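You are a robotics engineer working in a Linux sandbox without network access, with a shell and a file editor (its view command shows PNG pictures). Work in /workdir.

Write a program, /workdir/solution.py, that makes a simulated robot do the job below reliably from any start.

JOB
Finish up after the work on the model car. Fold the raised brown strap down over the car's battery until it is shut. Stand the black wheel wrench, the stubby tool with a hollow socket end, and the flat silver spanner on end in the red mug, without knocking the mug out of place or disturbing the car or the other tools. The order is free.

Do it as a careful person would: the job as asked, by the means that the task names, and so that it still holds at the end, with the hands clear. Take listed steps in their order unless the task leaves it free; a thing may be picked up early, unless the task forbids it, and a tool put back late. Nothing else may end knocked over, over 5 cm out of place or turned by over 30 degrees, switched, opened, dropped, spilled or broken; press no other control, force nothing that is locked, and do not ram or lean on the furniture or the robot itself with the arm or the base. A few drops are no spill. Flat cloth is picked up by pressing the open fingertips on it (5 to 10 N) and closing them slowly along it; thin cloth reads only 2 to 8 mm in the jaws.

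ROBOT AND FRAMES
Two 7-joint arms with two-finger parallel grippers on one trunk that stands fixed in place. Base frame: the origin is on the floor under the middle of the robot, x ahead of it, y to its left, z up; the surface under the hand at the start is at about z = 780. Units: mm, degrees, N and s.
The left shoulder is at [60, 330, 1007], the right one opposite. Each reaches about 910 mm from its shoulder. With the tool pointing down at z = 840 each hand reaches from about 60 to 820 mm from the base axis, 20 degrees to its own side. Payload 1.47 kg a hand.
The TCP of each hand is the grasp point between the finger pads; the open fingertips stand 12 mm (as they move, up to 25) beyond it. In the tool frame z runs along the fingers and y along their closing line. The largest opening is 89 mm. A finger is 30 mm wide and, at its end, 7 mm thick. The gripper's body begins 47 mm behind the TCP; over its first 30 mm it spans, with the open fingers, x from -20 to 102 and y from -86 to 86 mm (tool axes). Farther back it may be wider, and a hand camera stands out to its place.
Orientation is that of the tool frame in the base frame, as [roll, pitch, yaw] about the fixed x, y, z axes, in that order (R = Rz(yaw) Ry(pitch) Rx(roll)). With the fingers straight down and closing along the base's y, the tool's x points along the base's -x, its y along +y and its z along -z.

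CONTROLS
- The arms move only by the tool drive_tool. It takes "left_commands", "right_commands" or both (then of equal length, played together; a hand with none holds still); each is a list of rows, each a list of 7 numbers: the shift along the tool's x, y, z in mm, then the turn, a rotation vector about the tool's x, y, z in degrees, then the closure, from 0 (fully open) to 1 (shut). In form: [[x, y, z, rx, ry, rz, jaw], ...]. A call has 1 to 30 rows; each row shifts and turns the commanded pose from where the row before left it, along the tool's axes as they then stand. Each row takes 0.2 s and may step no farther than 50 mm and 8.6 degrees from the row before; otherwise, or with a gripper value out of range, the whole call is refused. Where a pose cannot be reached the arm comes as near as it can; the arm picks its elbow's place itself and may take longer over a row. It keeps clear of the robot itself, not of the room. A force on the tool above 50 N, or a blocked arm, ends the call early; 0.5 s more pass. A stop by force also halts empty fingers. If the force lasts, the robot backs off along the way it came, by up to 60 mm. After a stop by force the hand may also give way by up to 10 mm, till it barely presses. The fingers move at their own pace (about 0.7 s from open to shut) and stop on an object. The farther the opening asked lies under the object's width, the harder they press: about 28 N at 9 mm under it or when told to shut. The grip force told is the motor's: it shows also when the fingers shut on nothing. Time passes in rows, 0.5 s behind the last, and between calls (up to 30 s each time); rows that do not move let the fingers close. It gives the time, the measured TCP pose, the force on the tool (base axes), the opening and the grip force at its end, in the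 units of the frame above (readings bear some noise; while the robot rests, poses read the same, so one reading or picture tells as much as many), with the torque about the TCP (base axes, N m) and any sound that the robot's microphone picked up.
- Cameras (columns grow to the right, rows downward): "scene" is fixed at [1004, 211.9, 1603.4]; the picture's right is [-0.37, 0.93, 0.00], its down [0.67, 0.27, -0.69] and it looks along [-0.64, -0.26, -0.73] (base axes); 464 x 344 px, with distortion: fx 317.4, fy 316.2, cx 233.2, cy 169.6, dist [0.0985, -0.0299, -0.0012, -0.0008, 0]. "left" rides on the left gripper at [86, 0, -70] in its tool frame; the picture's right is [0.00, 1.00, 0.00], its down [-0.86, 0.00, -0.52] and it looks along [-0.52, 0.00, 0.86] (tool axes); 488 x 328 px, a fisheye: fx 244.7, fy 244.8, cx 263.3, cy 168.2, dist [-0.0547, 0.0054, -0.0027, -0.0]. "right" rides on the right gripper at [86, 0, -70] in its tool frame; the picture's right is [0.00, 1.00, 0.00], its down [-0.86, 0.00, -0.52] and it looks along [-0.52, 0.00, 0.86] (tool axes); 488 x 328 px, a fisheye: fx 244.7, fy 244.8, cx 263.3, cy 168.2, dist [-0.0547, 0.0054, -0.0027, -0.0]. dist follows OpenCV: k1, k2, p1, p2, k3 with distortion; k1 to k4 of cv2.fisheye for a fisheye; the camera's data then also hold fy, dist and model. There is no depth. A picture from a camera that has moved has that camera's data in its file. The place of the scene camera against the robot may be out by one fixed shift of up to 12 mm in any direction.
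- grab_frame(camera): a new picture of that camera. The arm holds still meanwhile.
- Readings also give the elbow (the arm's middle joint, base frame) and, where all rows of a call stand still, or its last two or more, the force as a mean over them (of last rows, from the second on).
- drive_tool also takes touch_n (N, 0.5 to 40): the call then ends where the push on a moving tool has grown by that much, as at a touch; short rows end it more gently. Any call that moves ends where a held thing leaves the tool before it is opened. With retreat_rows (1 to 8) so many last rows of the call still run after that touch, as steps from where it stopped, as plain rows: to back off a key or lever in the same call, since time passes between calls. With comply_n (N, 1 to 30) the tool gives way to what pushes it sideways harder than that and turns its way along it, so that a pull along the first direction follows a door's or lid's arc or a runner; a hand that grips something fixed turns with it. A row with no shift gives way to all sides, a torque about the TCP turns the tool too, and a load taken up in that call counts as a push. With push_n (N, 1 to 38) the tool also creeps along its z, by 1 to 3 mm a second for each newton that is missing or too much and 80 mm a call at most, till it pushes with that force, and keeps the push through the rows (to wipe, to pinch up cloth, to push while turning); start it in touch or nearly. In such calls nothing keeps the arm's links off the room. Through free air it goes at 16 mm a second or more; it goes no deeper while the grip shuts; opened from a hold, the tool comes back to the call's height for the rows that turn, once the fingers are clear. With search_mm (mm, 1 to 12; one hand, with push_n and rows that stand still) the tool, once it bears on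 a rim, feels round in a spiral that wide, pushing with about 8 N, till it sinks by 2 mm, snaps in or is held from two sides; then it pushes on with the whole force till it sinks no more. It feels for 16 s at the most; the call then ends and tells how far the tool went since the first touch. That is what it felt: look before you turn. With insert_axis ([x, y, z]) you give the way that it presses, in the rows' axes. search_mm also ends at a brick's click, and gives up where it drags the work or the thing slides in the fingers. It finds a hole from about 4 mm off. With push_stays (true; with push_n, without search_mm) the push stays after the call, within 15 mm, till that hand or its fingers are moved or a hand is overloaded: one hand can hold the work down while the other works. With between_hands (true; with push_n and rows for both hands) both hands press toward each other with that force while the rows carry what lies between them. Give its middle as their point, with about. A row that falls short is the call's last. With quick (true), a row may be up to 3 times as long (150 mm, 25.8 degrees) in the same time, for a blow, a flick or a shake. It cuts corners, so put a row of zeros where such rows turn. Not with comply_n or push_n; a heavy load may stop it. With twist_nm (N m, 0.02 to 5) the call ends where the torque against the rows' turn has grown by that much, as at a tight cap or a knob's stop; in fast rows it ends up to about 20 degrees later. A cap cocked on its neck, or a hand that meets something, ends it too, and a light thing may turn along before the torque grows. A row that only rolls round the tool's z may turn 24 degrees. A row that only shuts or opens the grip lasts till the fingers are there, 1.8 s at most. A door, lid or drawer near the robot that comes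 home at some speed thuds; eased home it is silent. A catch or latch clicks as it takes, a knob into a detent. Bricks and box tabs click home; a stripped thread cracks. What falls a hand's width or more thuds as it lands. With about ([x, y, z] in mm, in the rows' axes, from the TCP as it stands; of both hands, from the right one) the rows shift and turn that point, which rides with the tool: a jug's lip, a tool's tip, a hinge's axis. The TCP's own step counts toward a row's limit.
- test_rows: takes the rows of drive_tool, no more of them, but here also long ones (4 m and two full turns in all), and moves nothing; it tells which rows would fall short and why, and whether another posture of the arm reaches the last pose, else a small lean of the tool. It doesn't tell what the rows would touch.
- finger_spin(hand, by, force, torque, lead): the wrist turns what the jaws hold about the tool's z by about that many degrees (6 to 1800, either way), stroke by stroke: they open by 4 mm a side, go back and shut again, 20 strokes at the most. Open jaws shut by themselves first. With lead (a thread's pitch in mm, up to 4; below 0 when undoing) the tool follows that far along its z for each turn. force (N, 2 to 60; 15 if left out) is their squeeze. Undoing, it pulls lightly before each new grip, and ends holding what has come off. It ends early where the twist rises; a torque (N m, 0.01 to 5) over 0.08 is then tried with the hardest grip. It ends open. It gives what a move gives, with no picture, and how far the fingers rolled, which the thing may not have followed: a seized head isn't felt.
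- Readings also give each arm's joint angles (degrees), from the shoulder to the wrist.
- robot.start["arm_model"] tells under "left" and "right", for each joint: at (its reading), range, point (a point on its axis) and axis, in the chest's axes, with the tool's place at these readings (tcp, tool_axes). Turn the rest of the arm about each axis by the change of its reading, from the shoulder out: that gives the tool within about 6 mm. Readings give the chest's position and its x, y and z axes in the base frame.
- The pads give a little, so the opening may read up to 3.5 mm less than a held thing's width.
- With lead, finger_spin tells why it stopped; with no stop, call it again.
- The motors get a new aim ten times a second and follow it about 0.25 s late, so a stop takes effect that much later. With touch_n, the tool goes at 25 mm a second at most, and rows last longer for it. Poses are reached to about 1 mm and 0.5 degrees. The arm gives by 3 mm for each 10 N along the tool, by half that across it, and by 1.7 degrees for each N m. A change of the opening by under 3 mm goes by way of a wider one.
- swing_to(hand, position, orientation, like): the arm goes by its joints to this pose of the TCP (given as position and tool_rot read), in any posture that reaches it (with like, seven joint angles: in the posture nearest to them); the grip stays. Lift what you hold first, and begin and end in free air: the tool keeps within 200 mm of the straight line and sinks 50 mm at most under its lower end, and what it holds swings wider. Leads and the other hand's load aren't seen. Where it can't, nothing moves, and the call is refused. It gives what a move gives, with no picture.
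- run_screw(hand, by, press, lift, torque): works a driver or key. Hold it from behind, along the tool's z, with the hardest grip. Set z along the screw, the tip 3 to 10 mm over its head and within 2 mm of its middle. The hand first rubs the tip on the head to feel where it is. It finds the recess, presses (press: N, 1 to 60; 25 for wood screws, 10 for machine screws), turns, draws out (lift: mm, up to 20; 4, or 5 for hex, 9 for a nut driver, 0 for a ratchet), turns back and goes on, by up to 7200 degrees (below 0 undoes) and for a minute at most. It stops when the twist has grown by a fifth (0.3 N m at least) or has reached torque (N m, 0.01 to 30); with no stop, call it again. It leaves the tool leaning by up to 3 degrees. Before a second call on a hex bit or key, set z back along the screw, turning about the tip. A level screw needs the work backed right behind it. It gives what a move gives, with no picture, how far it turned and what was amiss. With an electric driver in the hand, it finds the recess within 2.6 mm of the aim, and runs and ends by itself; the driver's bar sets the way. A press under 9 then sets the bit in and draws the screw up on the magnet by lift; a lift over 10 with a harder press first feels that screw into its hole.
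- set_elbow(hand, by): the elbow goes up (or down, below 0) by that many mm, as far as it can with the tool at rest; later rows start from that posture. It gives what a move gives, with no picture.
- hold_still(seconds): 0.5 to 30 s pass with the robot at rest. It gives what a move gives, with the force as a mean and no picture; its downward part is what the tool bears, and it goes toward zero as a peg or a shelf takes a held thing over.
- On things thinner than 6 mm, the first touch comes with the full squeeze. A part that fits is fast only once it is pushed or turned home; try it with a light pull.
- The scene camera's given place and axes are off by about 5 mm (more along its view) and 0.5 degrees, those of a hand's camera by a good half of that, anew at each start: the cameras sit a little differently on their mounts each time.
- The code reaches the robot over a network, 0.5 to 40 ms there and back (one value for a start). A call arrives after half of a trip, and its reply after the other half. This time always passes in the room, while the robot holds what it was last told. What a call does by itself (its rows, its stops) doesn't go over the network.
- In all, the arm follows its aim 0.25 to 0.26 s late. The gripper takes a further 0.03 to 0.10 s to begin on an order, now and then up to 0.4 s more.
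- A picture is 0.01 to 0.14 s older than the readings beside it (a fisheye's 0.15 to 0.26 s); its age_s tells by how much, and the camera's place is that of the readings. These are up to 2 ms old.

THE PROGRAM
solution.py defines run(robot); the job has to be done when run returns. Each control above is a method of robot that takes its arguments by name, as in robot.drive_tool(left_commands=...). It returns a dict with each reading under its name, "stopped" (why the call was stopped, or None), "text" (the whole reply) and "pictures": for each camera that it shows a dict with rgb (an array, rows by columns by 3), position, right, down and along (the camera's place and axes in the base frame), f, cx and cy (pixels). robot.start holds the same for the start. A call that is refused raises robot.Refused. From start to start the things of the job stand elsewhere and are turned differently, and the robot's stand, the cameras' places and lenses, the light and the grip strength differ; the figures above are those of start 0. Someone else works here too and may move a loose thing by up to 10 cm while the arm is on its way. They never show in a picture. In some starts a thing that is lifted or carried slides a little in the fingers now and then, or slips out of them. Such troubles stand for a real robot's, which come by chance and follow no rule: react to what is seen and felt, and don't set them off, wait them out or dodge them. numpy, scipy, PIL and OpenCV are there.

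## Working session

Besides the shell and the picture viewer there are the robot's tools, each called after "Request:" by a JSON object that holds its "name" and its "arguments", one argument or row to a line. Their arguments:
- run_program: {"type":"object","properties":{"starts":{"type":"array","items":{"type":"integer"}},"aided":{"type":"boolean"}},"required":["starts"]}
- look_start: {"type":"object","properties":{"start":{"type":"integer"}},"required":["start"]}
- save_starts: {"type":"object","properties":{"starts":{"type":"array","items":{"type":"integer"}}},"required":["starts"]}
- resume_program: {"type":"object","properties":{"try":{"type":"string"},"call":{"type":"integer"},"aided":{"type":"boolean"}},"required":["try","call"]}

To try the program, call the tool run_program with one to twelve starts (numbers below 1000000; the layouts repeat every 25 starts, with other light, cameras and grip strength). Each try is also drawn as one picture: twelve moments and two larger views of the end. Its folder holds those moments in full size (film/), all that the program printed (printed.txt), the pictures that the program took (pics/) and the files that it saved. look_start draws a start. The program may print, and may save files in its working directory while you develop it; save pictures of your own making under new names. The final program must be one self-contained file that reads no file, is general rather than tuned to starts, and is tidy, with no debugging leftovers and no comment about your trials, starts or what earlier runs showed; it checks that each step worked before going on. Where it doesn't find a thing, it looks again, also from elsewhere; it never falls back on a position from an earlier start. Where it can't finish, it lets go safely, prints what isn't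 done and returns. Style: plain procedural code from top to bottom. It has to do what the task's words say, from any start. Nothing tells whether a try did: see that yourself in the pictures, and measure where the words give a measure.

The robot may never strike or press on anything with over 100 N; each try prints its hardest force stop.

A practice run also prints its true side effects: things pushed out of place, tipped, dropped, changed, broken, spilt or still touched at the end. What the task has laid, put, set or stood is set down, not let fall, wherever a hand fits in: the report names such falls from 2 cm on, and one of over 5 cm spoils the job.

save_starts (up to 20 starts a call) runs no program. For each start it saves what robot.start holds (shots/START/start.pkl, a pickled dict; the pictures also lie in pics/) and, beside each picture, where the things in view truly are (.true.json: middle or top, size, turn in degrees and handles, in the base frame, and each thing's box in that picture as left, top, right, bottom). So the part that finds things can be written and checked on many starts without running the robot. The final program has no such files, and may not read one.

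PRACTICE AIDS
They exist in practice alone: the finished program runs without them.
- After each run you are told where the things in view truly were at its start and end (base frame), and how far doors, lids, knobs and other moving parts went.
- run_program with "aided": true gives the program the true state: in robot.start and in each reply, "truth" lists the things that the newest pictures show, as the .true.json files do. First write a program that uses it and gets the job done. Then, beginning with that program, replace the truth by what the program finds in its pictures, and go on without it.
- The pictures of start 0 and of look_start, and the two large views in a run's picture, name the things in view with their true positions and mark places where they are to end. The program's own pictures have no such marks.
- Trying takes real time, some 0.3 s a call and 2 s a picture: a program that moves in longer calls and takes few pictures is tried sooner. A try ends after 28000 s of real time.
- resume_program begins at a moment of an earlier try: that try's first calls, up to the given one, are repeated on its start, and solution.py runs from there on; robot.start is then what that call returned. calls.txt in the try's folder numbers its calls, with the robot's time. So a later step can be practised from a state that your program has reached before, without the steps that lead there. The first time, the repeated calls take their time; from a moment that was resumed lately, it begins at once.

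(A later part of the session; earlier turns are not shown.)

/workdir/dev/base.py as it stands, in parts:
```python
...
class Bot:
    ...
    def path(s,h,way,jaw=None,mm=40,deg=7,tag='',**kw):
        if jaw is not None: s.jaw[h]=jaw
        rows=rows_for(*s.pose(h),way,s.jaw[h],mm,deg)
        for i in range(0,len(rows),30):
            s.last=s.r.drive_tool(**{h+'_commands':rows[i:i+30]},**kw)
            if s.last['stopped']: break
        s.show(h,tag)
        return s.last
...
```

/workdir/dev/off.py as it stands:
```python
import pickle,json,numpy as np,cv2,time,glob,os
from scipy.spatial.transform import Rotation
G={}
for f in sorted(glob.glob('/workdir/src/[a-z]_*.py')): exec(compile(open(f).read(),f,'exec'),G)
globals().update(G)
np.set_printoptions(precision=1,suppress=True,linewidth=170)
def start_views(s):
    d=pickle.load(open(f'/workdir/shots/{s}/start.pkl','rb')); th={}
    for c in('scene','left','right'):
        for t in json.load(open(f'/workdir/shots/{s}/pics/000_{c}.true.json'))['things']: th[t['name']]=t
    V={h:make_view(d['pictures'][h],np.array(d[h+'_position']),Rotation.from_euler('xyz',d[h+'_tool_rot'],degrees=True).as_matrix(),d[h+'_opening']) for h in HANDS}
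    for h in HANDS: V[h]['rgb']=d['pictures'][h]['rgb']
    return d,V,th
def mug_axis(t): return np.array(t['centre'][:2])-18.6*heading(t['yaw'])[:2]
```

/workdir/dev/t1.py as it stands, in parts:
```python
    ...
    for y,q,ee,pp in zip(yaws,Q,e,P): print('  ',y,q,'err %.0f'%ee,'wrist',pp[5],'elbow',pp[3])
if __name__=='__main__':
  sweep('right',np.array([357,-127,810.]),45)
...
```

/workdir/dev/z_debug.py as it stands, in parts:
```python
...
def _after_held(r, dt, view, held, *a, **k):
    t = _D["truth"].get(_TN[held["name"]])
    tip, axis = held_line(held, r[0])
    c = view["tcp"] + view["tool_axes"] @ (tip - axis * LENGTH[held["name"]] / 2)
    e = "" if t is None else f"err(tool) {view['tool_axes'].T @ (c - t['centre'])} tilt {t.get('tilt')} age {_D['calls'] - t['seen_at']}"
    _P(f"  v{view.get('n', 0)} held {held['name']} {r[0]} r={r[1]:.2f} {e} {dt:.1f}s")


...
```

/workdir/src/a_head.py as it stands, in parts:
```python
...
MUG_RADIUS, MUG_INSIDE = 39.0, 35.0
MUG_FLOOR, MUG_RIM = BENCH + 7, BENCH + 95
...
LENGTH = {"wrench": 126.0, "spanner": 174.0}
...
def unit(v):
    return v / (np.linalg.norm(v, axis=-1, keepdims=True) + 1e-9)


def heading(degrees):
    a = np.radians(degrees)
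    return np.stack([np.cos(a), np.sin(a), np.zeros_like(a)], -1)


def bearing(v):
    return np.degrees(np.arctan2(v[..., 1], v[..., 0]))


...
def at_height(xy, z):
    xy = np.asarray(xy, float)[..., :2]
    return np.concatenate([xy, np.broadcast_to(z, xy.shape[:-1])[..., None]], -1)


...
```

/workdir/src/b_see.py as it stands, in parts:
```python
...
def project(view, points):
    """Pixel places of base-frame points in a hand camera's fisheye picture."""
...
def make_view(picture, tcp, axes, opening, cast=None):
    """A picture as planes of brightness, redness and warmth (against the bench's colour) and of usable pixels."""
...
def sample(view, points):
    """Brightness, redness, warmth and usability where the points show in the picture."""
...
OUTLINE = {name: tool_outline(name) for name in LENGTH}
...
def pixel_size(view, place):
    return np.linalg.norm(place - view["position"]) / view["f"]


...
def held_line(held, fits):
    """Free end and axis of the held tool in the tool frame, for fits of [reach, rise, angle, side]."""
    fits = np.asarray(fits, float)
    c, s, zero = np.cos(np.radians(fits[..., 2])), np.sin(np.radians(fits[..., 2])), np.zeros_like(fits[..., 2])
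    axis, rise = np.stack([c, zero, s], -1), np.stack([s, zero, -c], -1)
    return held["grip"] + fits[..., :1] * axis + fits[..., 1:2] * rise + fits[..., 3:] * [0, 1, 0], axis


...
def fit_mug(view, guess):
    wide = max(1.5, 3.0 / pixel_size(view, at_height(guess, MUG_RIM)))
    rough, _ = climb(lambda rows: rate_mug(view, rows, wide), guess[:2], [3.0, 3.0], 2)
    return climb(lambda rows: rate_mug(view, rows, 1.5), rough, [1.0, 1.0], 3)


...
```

```bash
cd /workdir; head -130 runs/006_start0/printed.txt | cut -c1-190
```

```text
[  0     0s]   v0 mug [232.2  -3. ] r=0.49 err [3.8 0.4] 0.9s
[  0     0s]   v0 mug [227.  -6.] r=0.42 err [-1.4 -2.6] 0.6s
[  0     0s]   v0 find wrench [ 414.5 -134.5  171. ] r=0.73 err [1.5 1.5] 0.0 1.3s
[  0     0s]   v0 find wrench [ 411.  -140.   171.5] r=0.76 err [-2. -4.] 0.5 1.5s
[  0     0s]   v0 find spanner [428.   18.  251.7] r=0.48 err [ 0. -1.] -1.4 1.2s
[  0     0s]   v0 find spanner [426.   15.5 253.8] r=0.52 err [-2.  -3.5] 0.9 1.3s
[  1     9s] fingers right 89.0 -> 89.0
[  2    14s] swing left -> [ 300.  490. 1180.  150.    0.] q [-33.  -31.5  -0.4 110.3  -0.1 101.2 116.8]
[  3    16s] swing right -> [ 545.1  -40.2 1100.   179.9  -18. ] q [  34.3    5.     0.4   94.2  -11.1   66.4 -142.1]
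[  4    17s] drive right -> [ 604.9 -120.3 1100.   179.9  -18. ]  F [0.5, 0.6, -0.2] op 89.0
[  6    19s] drive right -> [ 605.2   39.7 1100.   179.9  -18. ]  F [-0.8, 0.1, 0.5] op 89.0
[  8    20s] drive right -> [ 545.1  -40.2 1100.   179.9  -18. ]  F [-0.2, -0.2, 0.6] op 89.0
[  8    20s]   strap car [ 595.5 -129.1    0.1] angle 60.5 r=0.62 err [-4.5 -2.9  0. ] now 60.0 0.2s
[  9    23s] swing right -> [ 575.1  -76.6 1122.4  180.1  -55. ] q [  30.1   -9.4    0.8  121.7  -57.6   29.8 -107.2]
[ 11    25s] fingers right 0.0 -> 0.0
[ 12    26s] drive right -> [ 685.1  -76.4 1082.4  180.1  -55. ]  F [0.2, -0.2, -0.1] op 0.0
[ 14    36s] drive right -> [685.    1.9 922.9 180.1 -55. ]  F [0.2, -0.3, -0.1] op 0.0
[ 15    41s]    HEARD click
[ 15    41s] drive right -> [685.    2.5 909.8 180.1 -55. ] told [685.    3.  900.2 180.1 -55. ] TOUCH F [0.0, -0.6, 1.1] op 0.0
[ 16    43s] drive right -> [ 575.     2.3 1122.4  180.1  -55. ]  F [-0.3, -0.4, 0.1] op 0.0
[ 17    45s] fingers right 89.0 -> 88.9
[ 18    46s] swing right -> [ 541.8  -42.2 1100.   180.1  -18. ] q [  29.6    4.     5.3   95.3  -11.4   66.1 -141.8]
[ 19    47s] drive right -> [ 601.9 -122.1 1100.   180.1  -18. ]  F [-0.1, 0.2, -0.5] op 88.9
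[ 21    49s] drive right -> [ 601.6   37.9 1100.   180.1  -18. ]  F [-0.5, -0.5, 0.2] op 88.9
[ 23    51s] drive right -> [ 541.8  -42.2 1100.   180.1  -18. ]  F [0.2, -1.0, -0.2] op 88.9
[ 23    51s]   strap car [ 599.6 -131.4    0.1] angle 0.5 r=0.75 err [-0.4 -5.2  0. ] now -0.0 0.2s
[ 23    51s]   stand [(210, 9.5), (195, 9.2), (180, 8.9), (225, 8.1), (45, 7.9)] 1.4s
[ 23    51s]   grip left end -1 fit [110.   0.  45.   0.] open 46.0 merit 5.6 1.9s
[ 24    54s] fingers left 89.0 -> 88.7
[ 25    60s] swing right -> [ 300. -490. 1180.  210.    0.] q [-34.7 -31.7   0.6 110.5   0.4 101.1 116. ]
[ 26    63s] swing left -> [ 357.6 -132.  1049.2   -8.5   45. ] q [ 59.2  -1.9   9.9 117.6 -51.5  51.5  89.7]
[ 27    63s]   v5 find wrench [ 413.5 -133.5  171. ] r=0.76 err [0.5 2.5] 0.0 0.5s
[ 27    63s]   v5 mug [ 112.2 -123. ] r=0.00 err [-116.2 -119.6] 0.0s
[ 27    63s]   stand [(195, 8.7), (270, 8.4), (285, 7.9), (300, 7.8), (210, 7.8)] 1.6s
[ 27    63s]   grip left end -1 fit [110.   0.  37.   0.] open 46.0 merit 5.3 2.2s
[ 29    68s] fingers left 46.0 -> 45.6
[ 30    70s] drive left -> [ 364.1 -125.7  879.9   -9.    37. ]  F [-0.5, 0.5, -0.4] op 45.6
[ 31    70s]   v6 find wrench [ 416.  -135.5  171.3] r=0.62 err [3.  0.5] 0.3 0.3s
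[ 32    72s] drive left -> [ 366.6 -128.   841.9   -8.6   37. ]  F [0.5, 0.2, 1.5] op 45.6
[ 33    72s]   v7 find wrench [ 414.5 -135.   171. ] r=0.59 err [1.5 1. ] 0.0 0.5s
[ 34    75s] drive left -> [ 365.1 -127.2  814.9   -9.    37. ]  F [-0.8, 0.8, -0.4] op 45.6
[ 35    78s] drive left -> [ 365.1 -127.2  807.6   -9.    37. ] told [ 365.1 -127.2  799.9  351.    37. ] TOUCH F [1.0, 0.4, 0.4] op 45.6
[ 36    79s] drive left -> [ 365.1 -127.2  810.2   -9.    37. ]  F [0.8, -0.4, 0.4] op 45.6
[ 37    80s] fingers left 0.0 -> 26.1
[ 38    80s]   v8 held wrench [113.   -1.   42.   -0.4] r=0.70 err(tool) [-0.1 -1.   5.8] tilt 0 age 0 0.3s
[ 39    82s] drive left -> [ 365.1 -127.2  840.2   -9.    37. ]  F [0.7, 0.3, -1.0] op 26.1
[ 40    83s] drive left -> [ 365.1 -127.2  960.2   -9.    37. ]  F [0.4, -0.4, -1.1] op 26.1
[ 40    83s]   stand [(195, 9.3), (270, 9.0), (180, 9.0), (255, 8.7), (285, 8.5)] 2.1s
[ 43    93s] drive left -> [ 272.8  -38.7 1033.2  195.    -8. ]  F [-0.3, -0.3, -0.6] op 26.1
[ 44    93s]   v9 held wrench [113.5  -1.5  41.5   0.5] r=0.69 err(tool) [0.6 0.2 6.5] tilt 45 age 0 0.2s
[ 44    93s]   v9 mug [231.2  -1.5] r=0.40 err [2.8 1.9] 0.1s
[ 44    93s]   stand [(195, 9.2), (270, 9.0), (285, 8.5), (300, 8.5), (210, 8.5)] 1.6s
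[ 46    97s] drive left -> [ 227.9   -2.7 1024.8  195.   -48.5]  F [0.0, 0.4, -1.9] op 26.1
[ 47    97s]   v10 held wrench [113.   -3.5  40.5   0.3] r=0.62 err(tool) [-0.8 -0.5  7.1] tilt 85 age 0 0.4s
[ 48    98s] drive left -> [ 225.9   -3.  1014.   195.   -49.5]  F [0.2, -0.3, -0.2] op 26.1
[ 49   100s] drive left -> [225.9  -3.  997.  195.  -49.5]  F [0.3, -0.5, -0.8] op 26.1
[ 50   100s]   v11 held wrench [114.   -4.   40.    0.5] r=0.64 err(tool) [-0.6 -0.5  7.8] tilt 86 age 0 0.4s
[ 51   104s] drive left -> [227.6  -3.6 939.9 195.  -50. ]  F [0.0, 0.4, -1.4] op 26.1
[ 52   104s]   v12 held wrench [83.  -5.  40.5  0.1] r=0.41 err(tool) [-24.9  -0.4 -11.9] tilt 87 age 0 0.5s
[ 52   104s]   v12 held wrench [111.5  -3.5  62.5  -0.7] r=0.46 err(tool) [-17.6  -1.2  16. ] tilt 87 age 0 0.6s
The wrench did not go into the mug as planned; looking again.
[ 53   108s] drive left -> [ 227.6   -3.6 1012.5  195.   -50. ]  F [1.1, 0.4, -1.0] op 26.1
[ 53   108s]   stand [(210, 9.8), (195, 9.7), (225, 9.7), (240, 9.6), (300, 9.6)] 1.8s
[ 55   114s] drive left -> [ 279.1  -26.5 1052.3  210.    -8. ]  F [-0.2, 0.7, -1.6] op 26.1
[ 56   114s]   v13 held wrench [113.   -4.   40.    0.6] r=0.68 err(tool) [-0.7  0.8  6. ] tilt 45 age 0 0.3s
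[ 56   114s]   v13 mug [230.2  -1. ] r=0.38 err [1.8 2.4] 0.1s
[ 56   114s]   stand [(195, 9.2), (270, 8.9), (285, 8.4), (300, 8.4), (210, 8.4)] 0.9s
[ 58   117s] drive left -> [ 226.6   -3.9 1023.9  210.   -50. ]  F [-0.1, 0.1, -0.9] op 26.1
[ 59   117s]   v14 held wrench [113.   -4.   39.5   0.7] r=0.67 err(tool) [-0.6 -0.   6.3] tilt 87 age 0 0.4s
[ 60   118s] drive left -> [ 226.6   -4.  1013.7  210.   -50.5]  F [-0.1, 0.1, -1.0] op 26.1
[ 61   120s] drive left -> [226.6  -4.  996.7 210.  -50.5]  F [-0.5, 0.6, -0.6] op 26.1
[ 62   120s]   v15 held wrench [111.   -3.5  38.5   0.8] r=0.67 err(tool) [-1.1  0.5  4. ] tilt 88 age 0 0.2s
The wrench did not go into the mug as planned; looking again.
[ 63   121s] drive left -> [ 226.6   -4.  1021.8  210.   -50.5]  F [0.9, 0.0, -1.0] op 26.1
[ 63   121s]   stand [(195, 8.7), (270, 8.4), (285, 8.0), (300, 7.9), (210, 7.9)] 1.6s
[ 65   127s] drive left -> [ 270.8  -36.7 1029.   195.    -8. ]  F [-0.2, -0.3, -1.6] op 26.1
[ 66   127s]   v16 held wrench [113.   -4.   39.5   0. ] r=0.69 err(tool) [-1.1  0.2  6.3] tilt 45 age 0 0.3s
[ 66   127s]   v16 mug [231.5  -2.5] r=0.34 err [3.1 0.9] 0.2s
[ 66   127s]   stand [(195, 9.2), (270, 9.0), (285, 8.4), (300, 8.4), (210, 8.4)] 1.5s
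[ 68   131s] drive left -> [ 227.5   -3.9 1023.7  195.   -50.5]  F [0.3, -0.4, -0.8] op 26.1
[ 69   131s]   v17 held wrench [111.   -3.5  38.5   0. ] r=0.62 err(tool) [-1.6 -0.6  3.5] tilt 88 age 0 0.2s
[ 70   132s] drive left -> [ 227.9   -3.8 1011.4  195.   -51.5]  F [-0.1, 0.2, -1.8] op 26.1
[ 71   134s] drive left -> [227.9  -3.8 994.4 195.  -51.5]  F [-0.7, 0.0, -1.6] op 26.1
[ 72   134s]   v18 held wrench [111.5  -3.   39.    0. ] r=0.62 err(tool) [-0.7 -0.3  3.9] tilt 89 age 0 0.2s
The wrench did not go into the mug as planned; looking again.
[ 73   135s] drive left -> [ 227.9   -3.8 1021.9  195.   -51.5]  F [0.2, -0.7, -1.3] op 26.1
[ 73   135s]   stand [(195, 8.9), (270, 8.6), (285, 8.2), (300, 8.1), (210, 8.1)] 1.2s
[ 75   140s] drive left -> [ 272.   -38.2 1029.6  195.    -8. ]  F [0.6, -0.6, -0.3] op 26.1
[ 76   140s]   v19 held wrench [113.5  -3.5  40.5   0.2] r=0.70 err(tool) [-0.1  0.1  6.6] tilt 45 age 0 0.3s
[ 76   140s]   v19 mug [232.2  -1.8] r=0.37 err [3.8 1.7] 0.1s
[ 76   140s]   stand [(195, 9.3), (270, 9.1), (300, 8.6), (210, 8.5), (285, 8.5)] 0.9s
[ 78   143s] drive left -> [ 228.8   -3.2 1024.5  195.   -49.5]  F [-0.3, 0.8, -1.3] op 26.1
[ 79   143s]   v20 held wrench [114.   -4.5  40.    0. ] r=0.62 err(tool) [-0.9 -0.5  7.6] tilt 87 age 0 0.3s
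[ 80   144s] drive left -> [ 227.8   -3.2 1014.9  195.   -50. ]  F [-0.7, 0.5, -1.7] op 26.1
[ 81   146s] drive left -> [227.8  -3.2 997.9 195.  -50. ]  F [0.0, 0.3, -1.2] op 26.1
[ 82   146s]   v21 held wrench [113.   -4.5  39.5   0.2] r=0.63 err(tool) [-1.6 -0.1  6.6] tilt 87 age 0 0.4s
The wrench did not go into the mug as planned; looking again.
[ 83   148s] drive left -> [ 227.8   -3.2 1023.9  195.   -50. ]  F [-0.4, 0.1, -1.4] op 26.1
Wrench: the wrench does not go into the mug
[ 86   156s] drive left -> [ 365.1 -127.2  960.2   -9.    39.5]  F [-0.2, -1.0, -1.0] op 26.1
[ 87   157s] drive left -> [ 365.1 -127.2  855.2   -9.    39.5]  F [-0.9, 0.3, -1.0] op 26.1
[ 88   163s] drive left -> [ 365.1 -127.2  810.9   -9.    39.5] told [ 365.1 -127.2  802.2   -9.    39.5] TOUCH F [-1.0, -0.1, -0.8] op 26.1
[ 89   164s] fingers left 40.0 -> 39.9
[ 90   165s] drive left -> [ 365.1 -127.2  850.9   -9.    39.5]  F [0.5, -0.4, 0.1] op 39.9
[ 91   167s] drive left -> [ 365.1 -127.2 1050.    -9.    39.5]  F [-0.5, 0.7, -0.6] op 39.9
[ 92   169s] swing left -> [ 204.7   -1.8 1113.6    0.    12. ] q [ 67.2 -25.4   5.3 118.9  -9.4  82.8  73. ]
[ 93   169s]   v22 mug [224.   -2.2] r=0.24 err [-4.4  1.2] 0.1s
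[ 94   170s] swing left -> [ 302.4    0.  1113.6    0.    12. ] q [ 53.4 -18.3   5.  113.5  -8.8  78.6  59.6]
[ 95   170s]   v23 mug [227.2  -1.2] r=0.36 err [-1.2  2.2] 0.2s
[ 95   170s]   v23 standing wrench foot [-8. 23.] lean 12 to -12 r=0.21 err [-181.7  154.1   56.6] tilt 0 0.5s
[ 96   173s] swing left -> [ 383.4 -140.  1113.6    0.    12. ] q [ 58.6  14.4   1.3  77.  -10.5  82.7  60.6]
[ 97   173s]   v24 mug [232.  21.] r=0.28 err [ 3.6 24.4] 0.2s
[ 97   173s]   v24 find wrench [ 412.  -134.   170.3] r=0.75 err [-2.  1.] -0.7 0.6s
[ 97   173s]   stand [(0, 9.6), (30, 9.5), (15, 9.3), (330, 9.2), (345, 9.2)] 1.7s
[ 97   173s]   grip left end -1 fit [110.   0.  45.   0.] open 46.0 merit 5.3 2.0s
[ 98   177s] fingers left 89.0 -> 89.0
[ 99   179s] swing left -> [ 358.8 -124.9 1049.2   -9.7   45. ] q [ 65.3  -3.6   3.1 119.6 -51.6  50.1  88.4]
[100   179s]   v25 find wrench [ 414.  -133.5  170.7] r=0.76 err [0.  1.5] -0.3 0.5s
[100   179s]   v25 mug [ 107.2 -121.2] r=0.00 err [-121.2 -117.8] 0.0s
[100   179s]   stand [(0, 9.6), (30, 9.5), (15, 9.3), (330, 9.2), (345, 9.2)] 1.3s
[100   179s]   grip left end -1 fit [110.   0.  45.   0.] open 46.0 merit 5.3 1.8s
[102   182s] fingers left 46.0 -> 46.1
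[103   184s] drive left -> [ 360.7 -124.7  879.2   -9.4   45. ]  F [0.3, -1.1, 0.3] op 46.1
[104   184s]   v26 find wrench [ 414.  -134.5  170.7] r=0.64 err [39.  -3.5] -0.3 0.5s
[105   187s] drive left -> [ 360.7 -125.7  841.2   -9.4   45. ]  F [0.2, -0.4, -0.4] op 46.1
[106   187s]   v27 find wrench [428.5 -29.5 269.2] r=0.24 err [111.5  97.5] 97.2 0.4s
Wrench: the wrench has moved
[107   189s] drive left -> [ 360.7 -125.7  881.2   -9.4   45. ]  F [0.6, 0.7, 0.6] op 46.1
[108   190s] drive left -> [ 360.7 -125.7 1050.    -9.4   45. ]  F [0.3, -0.1, 0.1] op 46.1
[108   190s]   stand [(0, 9.6), (30, 9.5), (15, 9.3), (330, 9.2), (345, 9.2)] 1.9s
```

```bash
cd /workdir; cat > dev/vv.py <<'E'
from off import *
import sys
def load(run,n):
    d=pickle.load(open(glob.glob(f'/workdir/runs/{run}*')[0]+f'/v{n:03d}.pkl','rb')); v=d['view']
    pic=dict(v,rgb=d['rgb'],right=v['axes'][:,0],down=v['axes'][:,1],along=v['axes'][:,2])
    V=make_view(pic,v['tcp'],v['tool_axes'],d['opening'],v['cast']); V['rgb']=d['rgb']
    return V,d
def draw(im,V,pts,col,S,closed=False,dots=False):
    uv=(project(V,np.asarray(pts,float))+.5)*S-.5
    if dots:
        for p in uv: cv2.circle(im,tuple(np.round(p).astype(int).tolist()),1,col,-1)
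    else: cv2.polylines(im,[np.round(uv*8).astype(np.int32)],closed,col,1,cv2.LINE_AA,3)
def base(V,S=2,gain=True):
    im=np.asarray(V['rgb']).astype(np.float32)
    if gain: im=255*(im/255)**0.7
    return cv2.resize(im.astype(np.uint8),None,fx=S,fy=S,interpolation=cv2.INTER_CUBIC)
def draw_mug(im,V,c,col,S):
    a=heading(np.arange(0,360,10.))
    draw(im,V,at_height(c,MUG_RIM)+MUG_RADIUS*a,col,S,True,True); draw(im,V,at_height(c,MUG_RIM)+MUG_INSIDE*a,col,S,True,True)
def draw_tool(im,V,name,centre,axis,flat,col,S):
    o=OUTLINE[name]; p=centre+o[:,:1]*axis
    if name=='wrench': flat=unit(np.cross(axis,unit(p-V['position'])))
    draw(im,V,p+o[:,1:2]*flat,col,S,dots=True)
def draw_held(im,V,held,fit,col,S):
    tip,ax=held_line(held,fit); R=V['tool_axes']
    draw_tool(im,V,held['name'],V['tcp']+R@(tip-ax*LENGTH[held['name']]/2),held['end']*R@ax,R[:,1],col,S)
def sheet(ims,cols,out='/workdir/view/a.png'):
    while len(ims)%cols: ims.append(np.zeros_like(ims[0]))
    cv2.imwrite(out,np.vstack([np.hstack(ims[i:i+cols]) for i in range(0,len(ims),cols)])[...,::-1])
if __name__=='__main__':
    run=sys.argv[1]; S=float(sys.argv[2]); ims=[]
    for n in map(int,sys.argv[3:]):
        V,d=load(run,n); im=base(V,S)
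        if d['scene']['mug'] is not None and os.environ.get('O','1')=='1': draw_mug(im,V,mug_axis(d['truth']['mug']) if 'mug' in d['truth'] else d['scene']['mug'],(0,255,0),S)
        if d['held'] and os.environ.get('O','1')=='1': draw_held(im,V,d['held'],d['held']['fit'],(255,255,0),S)
        cv2.putText(im,str(n),(5,20),0,.7,(255,255,0),2); ims.append(im)
    sheet(ims,2 if S>1.2 else 3)
E
cd dev; python3 vv.py 006 1.8 8 9 11 12 22 23
```

```text
(no output)
```

View /workdir/view/a.png

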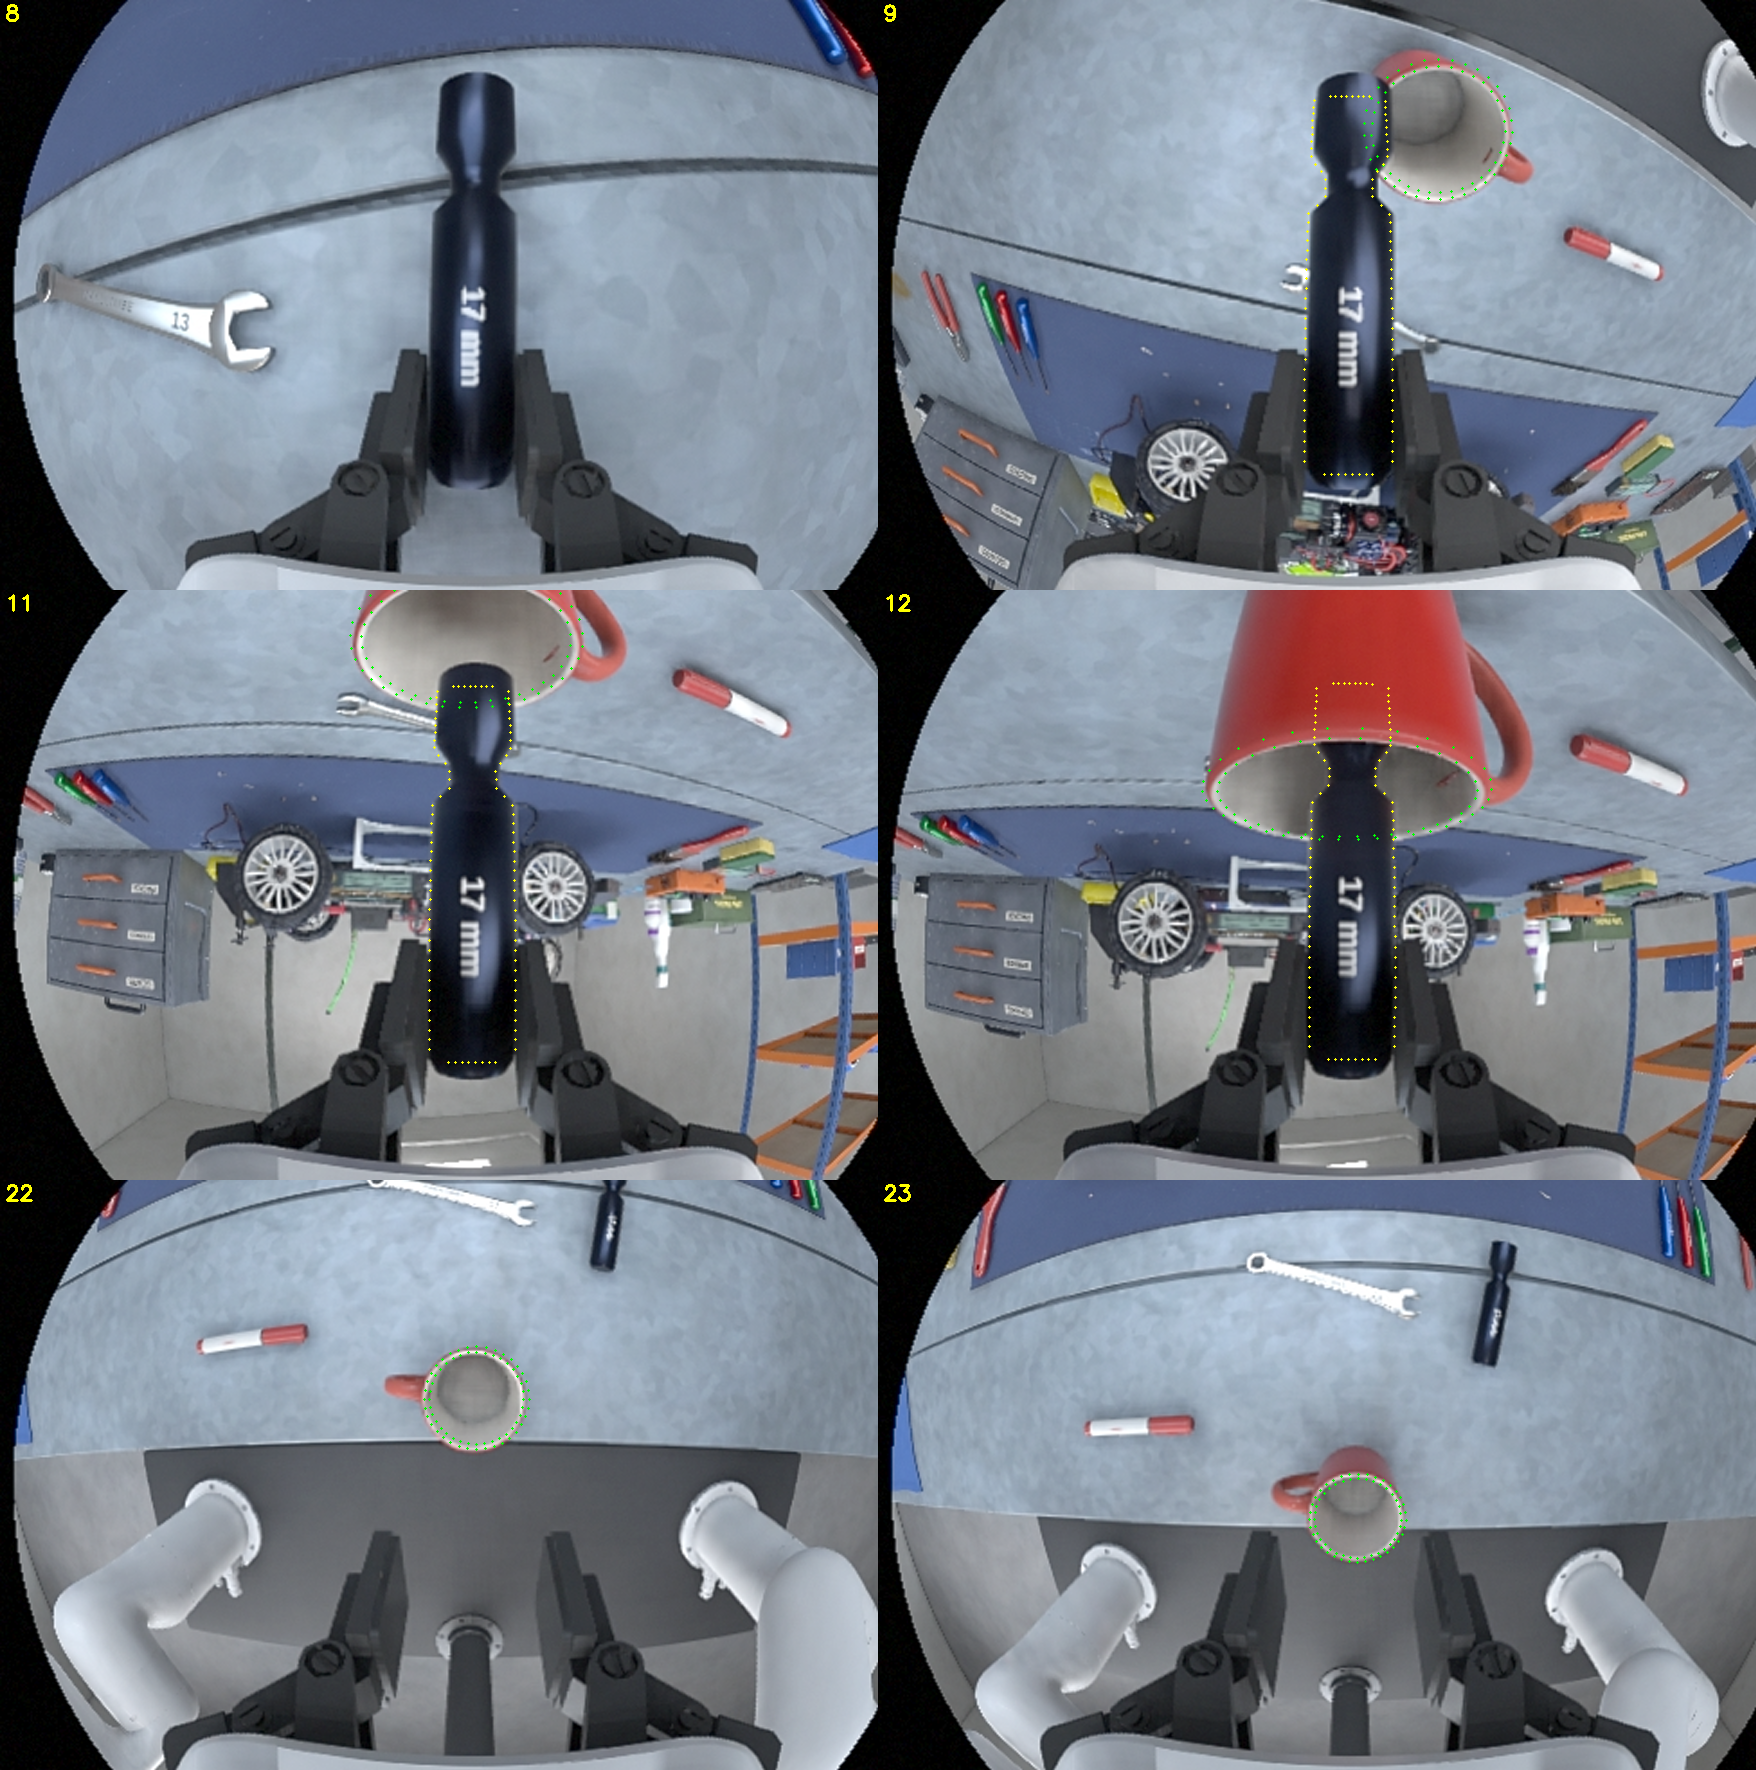

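```bash
cd /workdir/dev; cat > t6.py <<'E'
from vv import *
np.set_printoptions(precision=2,suppress=True,linewidth=220)
for n in (9,11,12,22,23):
    V,d=load('006',n); m=mug_axis(d['truth']['mug'])
    m,r=fit_mug(V,m); print(n,'fit',m-mug_axis(d['truth']['mug']),r,'cam',V['position']-[*m,MUG_RIM],'px',pixel_size(V,at_height(m,MUG_RIM)))
    b=bearing(V['position']-at_height(m,0))
    rad=np.arange(30,47,1.0)
    for nm,angs in(('near',np.arange(-30,31,10.)),('side',np.r_[-90,-85,-95.]),('side2',np.r_[90,85,95.]),('far',np.r_[140,150,210,220.])):
        P=at_height(m,MUG_RIM)+rad[:,None,None]*heading(b+angs)
        L,R,W,S=sample(V,P)
        if S.any(): print(nm,'L',np.median(L,1)); print(nm,'R',np.median(R,1))
E
python3 t6.py; python3 - <<'E'
import sys; sys.path.insert(0,'/workdir/dev')
from vv import *
V,d=load('006',12); print(d['truth']['mug'])
E
```

```text
9 fit [2.75 2.  ] 0.39968612595227015 cam [-51.86 -60.98 215.  ] px 0.9375539684490067
near L [4.68 4.68 4.7  4.7  4.67 4.7  4.77 4.95 5.09 4.88 4.62 4.5  4.59 4.63 4.66 4.68 4.67]
near R [0.12 0.12 0.12 0.11 0.11 0.12 0.12 0.15 0.25 0.46 0.75 0.87 0.78 0.62 0.51 0.49 0.47]
side L [4.84 4.87 4.89 4.94 5.04 5.18 5.2  5.01 4.98 5.02 5.04 5.05 5.05 5.05 5.05 5.05 5.06]
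side R [ 0.13  0.13  0.13  0.13  0.14  0.19  0.28  0.36  0.32  0.18  0.05 -0.   -0.01 -0.01 -0.01 -0.01 -0.01]
side2 L [5.   5.06 5.12 5.18 5.2  5.23 5.3  5.29 5.09 4.62 4.18 3.76 3.77 4.2  3.76 3.95 4.14]
side2 R [ 0.14  0.14  0.14  0.14  0.14  0.13  0.13  0.14  0.17  0.2   0.16  0.09  0.03 -0.01 -0.01  0.    0.  ]
far L [4.97 4.98 5.   5.07 5.2  5.31 5.27 5.09 4.9  4.89 4.94 4.95 4.96 4.97 4.99 5.   5.01]
far R [0.15 0.15 0.14 0.15 0.16 0.19 0.26 0.38 0.48 0.48 0.44 0.41 0.4  0.4  0.4  0.4  0.4 ]
11 fit [3.25 1.75] 0.30612516329845774 cam [-112.96  -28.33  102.5 ] px 0.6340106979088964
near L [4.37 4.39 4.26 3.74 0.   0.   0.   0.   0.   0.   0.   0.   0.   0.   0.   0.   0.  ]
near R [0.22 0.21 0.19 0.19 0.   0.   0.   0.   0.   0.   0.   0.   0.   0.   0.   0.   0.  ]
side L [4.68 4.73 4.77 4.81 4.83 4.97 5.24 5.28 4.96 4.79 4.8  4.8  4.85 4.87 4.84 4.79 4.8 ]
side R [0.21 0.18 0.17 0.17 0.15 0.14 0.15 0.26 0.57 0.83 0.78 0.77 0.81 0.8  0.81 0.83 0.85]
side2 L [5.23 5.24 5.25 5.26 5.25 5.25 5.34 5.43 5.24 4.85 5.03 5.11 5.09 5.07 5.08 5.08 5.08]
side2 R [ 0.14  0.14  0.14  0.14  0.14  0.13  0.13  0.15  0.25  0.35  0.16  0.03 -0.   -0.   -0.   -0.01 -0.01]
far L [5.08 5.08 5.08 5.09 5.1  5.15 5.22 5.28 5.28 5.21 5.05 4.94 4.89 4.88 4.9  4.97 5.11]
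far R [0.14 0.14 0.14 0.14 0.14 0.14 0.14 0.13 0.13 0.12 0.1  0.06 0.03 0.01 0.01 0.03 0.04]
12 fit [2.25 1.  ] 0.39414821351095747 cam [-110.66  -28.68   43.6 ] px 0.49999965186522494
near L [4.12 4.11 4.09 4.08 4.05 4.12 4.52 4.83 4.66 4.51 4.53 4.44 4.33 4.27 4.25 4.22 4.21]
near R [0.16 0.17 0.17 0.18 0.18 0.26 0.4  0.6  0.88 1.04 1.11 1.14 1.25 1.3  1.35 1.38 1.42]
side L [4.34 4.38 4.39 4.42 4.58 4.83 5.04 5.11 4.95 4.86 4.9  4.87 4.85 4.9  4.93 4.93 4.91]
side R [0.19 0.19 0.19 0.18 0.15 0.13 0.14 0.2  0.27 0.27 0.23 0.19 0.13 0.08 0.04 0.01 0.01]
side2 L [4.96 4.94 4.94 4.95 4.99 5.09 5.2  5.21 4.97 4.63 4.62 4.55 4.54 4.48 4.38 4.4  4.41]
side2 R [ 0.14  0.14  0.15  0.14  0.14  0.13  0.13  0.16  0.24  0.21  0.07 -0.   -0.01 -0.   -0.01 -0.02 -0.03]
far L [4.42 4.54 4.62 4.72 4.81 4.89 4.97 5.03 5.03 4.93 4.78 4.63 4.52 4.44 4.44 4.45 4.45]
far R [ 0.15  0.15  0.14  0.14  0.13  0.13  0.12  0.12  0.11  0.1   0.08  0.05  0.01 -0.02 -0.03 -0.04 -0.05]
22 fit [-4.25  1.25] 0.2403985906740755 cam [ 49.34   0.47 324.8 ] px 1.3425678176153366
near L [4.58 4.56 4.54 4.51 4.49 4.46 4.54 4.76 5.07 5.29 5.26 5.01 4.85 4.85 4.91 4.95 4.95]
near R [0.16 0.16 0.16 0.16 0.17 0.17 0.17 0.18 0.18 0.2  0.23 0.27 0.27 0.2  0.1  0.04 0.01]
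side L [5.03 5.05 5.1  5.21 5.33 5.33 5.23 5.08 4.98 4.93 4.95 4.97 4.98 5.   5.   5.01 5.02]
side R [0.14 0.13 0.13 0.14 0.15 0.17 0.19 0.2  0.17 0.13 0.07 0.04 0.02 0.02 0.02 0.02 0.02]
side2 L [4.85 4.86 4.87 4.88 4.91 4.95 5.   5.05 5.06 5.01 4.93 4.93 4.95 4.96 4.97 4.96 4.96]
side2 R [0.14 0.14 0.15 0.15 0.15 0.17 0.19 0.22 0.27 0.3  0.3  0.27 0.19 0.13 0.07 0.05 0.03]
far L [5.03 5.06 5.11 5.18 5.23 5.16 4.95 4.66 4.38 4.19 4.16 4.2  4.24 4.27 4.28 4.29 4.29]
far R [0.13 0.14 0.15 0.19 0.23 0.29 0.35 0.38 0.36 0.28 0.19 0.12 0.1  0.09 0.1  0.09 0.1 ]
23 fit [-1.  2.] 0.3546266071381174 cam [144.89   2.42 324.9 ] px 1.4538239409438622
near L [4.65 4.64 4.63 4.61 4.59 4.61 4.71 4.9  5.11 5.16 4.97 4.74 4.51 4.39 4.34 4.36 4.38]
near R [0.14 0.14 0.14 0.14 0.14 0.15 0.15 0.18 0.22 0.28 0.38 0.51 0.64 0.71 0.71 0.68 0.64]
side L [4.93 4.94 4.96 5.   5.08 5.21 5.26 5.24 5.13 5.04 4.99 4.98 4.99 5.   5.01 5.01 5.01]
side R [0.15 0.15 0.15 0.15 0.15 0.16 0.18 0.19 0.2  0.19 0.16 0.11 0.07 0.05 0.04 0.04 0.03]
side2 L [4.77 4.77 4.79 4.82 4.92 5.02 5.14 5.05 4.96 4.91 4.98 5.02 5.03 5.04 5.04 5.04 5.04]
side2 R [0.18 0.18 0.17 0.17 0.18 0.19 0.22 0.26 0.28 0.26 0.2  0.15 0.11 0.08 0.07 0.07 0.07]
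far L [4.83 4.87 4.92 5.   5.09 5.09 4.97 4.79 4.54 4.39 4.32 4.31 4.32 4.34 4.34 4.35 4.36]
far R [0.16 0.16 0.17 0.18 0.19 0.2  0.22 0.23 0.23 0.21 0.17 0.15 0.12 0.11 0.11 0.11 0.11]
{'name': 'mug', 'centre': [231.0, 15.0, 827.0], 'size': [116.0, 78.0, 95.0], 'yaw': 82.0, 'tilt': 0, 'foot_top_z': [780.0, 875.0], 'handles': [[239.0, 68.0, 835.0]], 'seen_at': 52}
```

```bash
cd /workdir/dev; grep -n "held spanner" ../runs/006_start0/printed.txt | head -30 | cut -c1-150; grep -n -B12 -A12 "held spanner" ../runs/006_start0/printed.txt | head -40 | cut -c1-170
```

```text
643:[545   876s]   v143 held spanner [130.5   0.5  45.   -1.2] r=0.63 err(tool) [ 1.  -1.9  0.8] tilt 1 age 0 0.5s
648:[550   887s]   v144 held spanner [128.    0.5  44.5  -0.6] r=0.46 err(tool) [-0.3 -1.5 -1.8] tilt 53 age 0 0.7s
649:[550   887s]   v144 held spanner [128.    0.5  44.5  -0.6] r=0.46 err(tool) [-0.3 -1.5 -1.8] tilt 53 age 0 1.6s
653:[553   894s]   v145 held spanner [127.5   0.5  43.5  -0.6] r=0.52 err(tool) [-0.  -1.  -3.1] tilt 90 age 0 0.9s
656:[556   897s]   v146 held spanner [128.5   0.   44.   -0.6] r=0.54 err(tool) [ 0.  -1.7 -1.1] tilt 91 age 0 0.8s
661:[560   906s]   v147 held spanner [128.5   0.   44.5  -0.7] r=0.45 err(tool) [-0.7 -1.4 -1.2] tilt 52 age 0 0.8s
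665:[563   912s]   v148 held spanner [128.    0.   43.5  -0.5] r=0.51 err(tool) [-0.  -1.2 -2.4] tilt 90 age 0 0.9s
668:[566   916s]   v149 held spanner [129.   -0.5  44.   -0.7] r=0.54 err(tool) [ 0.4 -1.5 -0.8] tilt 91 age 0 0.6s
673:[570   924s]   v150 held spanner [129.5  -0.5  44.5  -1. ] r=0.45 err(tool) [-0.2 -2.2 -0.3] tilt 53 age 0 0.7s
677:[573   929s]   v151 held spanner [130.   -0.5  44.5  -0.8] r=0.51 err(tool) [ 0.8 -1.9  0.2] tilt 90 age 0 0.8s
680:[576   932s]   v152 held spanner [132.   -0.5  45.5  -0.8] r=0.53 err(tool) [ 1.2 -1.3  2.2] tilt 90 age 0 0.5s
685:[580   940s]   v153 held spanner [129.   -0.5  44.5  -0.7] r=0.46 err(tool) [-0.2 -1.2 -0.1] tilt 52 age 0 0.9s
689:[583   945s]   v154 held spanner [127.5  -0.5  43.   -0.5] r=0.52 err(tool) [-0.7 -2.1 -2.5] tilt 90 age 0 0.6s
692:[586   948s]   v155 held spanner [127.    0.   43.   -1.1] r=0.55 err(tool) [-0.7 -1.6 -3.1] tilt 91 age 0 0.7s
631-[534   860s]   v140 mug [233.5  26. ] r=0.20 err [ 5.1 29.4] 0.1s
632-[534   860s]   stand [(15, 10.1), (0, 10.1), (195, 10.0), (30, 9.9), (345, 9.9)] 2.1s
633-[534   860s]   grip left end -1 fit [129.   0.  45.   0.] open 33.0 merit 5.6 2.5s
634-[536   864s] fingers left 33.0 -> 33.6
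635-[537   866s] drive left -> [410.4 -26.8 879.2  72.7  45. ]  F [0.4, 0.1, 0.6] op 33.6
636-[538   866s]   v141 find spanner [426.5  18.5 252.7] r=0.57 err [-1.5 -0.5] -0.3 0.9s
637-[539   869s] drive left -> [411.9 -28.3 841.2  72.7  45. ]  F [0.3, -0.8, -0.5] op 33.6
638-[540   869s]   v142 find spanner [426.   20.  252.3] r=0.59 err [-2.  1.] -0.6 0.9s
639-[541   872s] drive left -> [411.1 -26.7 814.2  72.4  45. ]  F [0.8, 1.0, -0.2] op 33.6
640-[542   874s] drive left -> [411.1 -26.7 808.3  72.4  45. ] told [411.1 -26.7 799.2 432.4  45. ] TOUCH F [-0.5, 1.6, 1.4] op 33.1
641-[543   875s] drive left -> [411.1 -26.7 809.8  72.4  45. ]  F [-0.5, -0.2, -0.2] op 33.4
642-[544   876s] fingers left 0.0 -> 15.5
643:[545   876s]   v143 held spanner [130.5   0.5  45.   -1.2] r=0.63 err(tool) [ 1.  -1.9  0.8] tilt 1 age 0 0.5s
644-[546   878s] drive left -> [411.1 -26.7 839.8  72.4  45. ]  F [-0.9, 0.3, -0.9] op 15.5
645-[547   880s] drive left -> [411.1 -26.7 959.8  72.4  45. ]  F [0.1, -0.4, -0.7] op 15.5
646-[547   880s]   stand [(15, 10.1), (0, 10.1), (195, 10.0), (30, 9.9), (345, 9.9)] 2.6s
647-[549   887s] drive left -> [ 185.2   34.  1056.7   15.    -8. ]  F [-0.1, 0.1, -1.0] op 15.5
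648:[550   887s]   v144 held spanner [128.    0.5  44.5  -0.6] r=0.46 err(tool) [-0.3 -1.5 -1.8] tilt 53 age 0 0.7s
649:[550   887s]   v144 held spanner [128.    0.5  44.5  -0.6] r=0.46 err(tool) [-0.3 -1.5 -1.8] tilt 53 age 0 1.6s
650-[550   887s]   v144 mug [224.   -2.5] r=0.37 err [-4.4  0.9] 0.2s
651-[550   887s]   stand [(15, 10.1), (0, 10.1), (195, 10.0), (30, 9.9), (345, 9.9)] 1.9s
652-[552   894s] drive left -> [ 226.1   -4.7 1041.8   15.   -45.5]  F [-0.5, -0.5, -0.8] op 15.5
653:[553   894s]   v145 held spanner [127.5   0.5  43.5  -0.6] r=0.52 err(tool) [-0.  -1.  -3.1] tilt 90 age 0 0.9s
654-[554   896s] drive left -> [ 226.2   -4.6 1030.9   15.   -46.5]  F [1.1, -0.3, -0.5] op 15.5
655-[555   897s] drive left -> [ 226.2   -4.6 1013.9   15.   -46.5]  F [-0.5, 0.7, -0.4] op 15.5
656:[556   897s]   v146 held spanner [128.5   0.   44.   -0.6] r=0.54 err(tool) [ 0.  -1.7 -1.1] tilt 91 age 0 0.8s
657-The spanner did not go into the mug as planned; looking again.
658-[557   900s] drive left -> [ 226.2   -4.6 1041.9   15.   -46.5]  F [0.5, -0.5, -0.3] op 15.5
659-[557   900s]   stand [(15, 10.1), (0, 10.1), (195, 10.0), (30, 9.9), (345, 9.9)] 2.0s
660-[559   906s] drive left -> [ 183.5   33.2 1054.1   15.    -8. ]  F [0.5, -1.3, -0.6] op 15.5
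661:[560   906s]   v147 held spanner [128.5   0.   44.5  -0.7] r=0.45 err(tool) [-0.7 -1.4 -1.2] tilt 52 age 0 0.8s
662-[560   906s]   v147 mug [225.5  -1.8] r=0.34 err [-2.9  1.7] 0.1s
663-[560   906s]   stand [(15, 10.1), (0, 10.1), (195, 10.0), (30, 9.9), (345, 9.9)] 2.1s
664-[562   912s] drive left -> [ 228.1   -3.9 1042.3   15.   -45.5]  F [-0.2, 0.3, -1.0] op 15.5
665:[563   912s]   v148 held spanner [128.    0.   43.5  -0.5] r=0.51 err(tool) [-0.  -1.2 -2.4] tilt 90 age 0 0.9s
666-[564   914s] drive left -> [ 228.2   -3.7 1031.4   15.   -46.5]  F [-0.7, -0.5, -1.7] op 15.5
667-[565   916s] drive left -> [ 228.2   -3.7 1014.4   15.   -46.5]  F [-0.6, 0.9, 0.0] op 15.5
668:[566   916s]   v149 held spanner [129.   -0.5  44.   -0.7] r=0.54 err(tool) [ 0.4 -1.5 -0.8] tilt 91 age 0 0.6s
669-The spanner did not go into the mug as planned; looking again.
670-[567   918s] drive left -> [ 228.2   -3.7 1042.4   15.   -46.5]  F [-0.3, -0.8, -1.6] op 15.5
```

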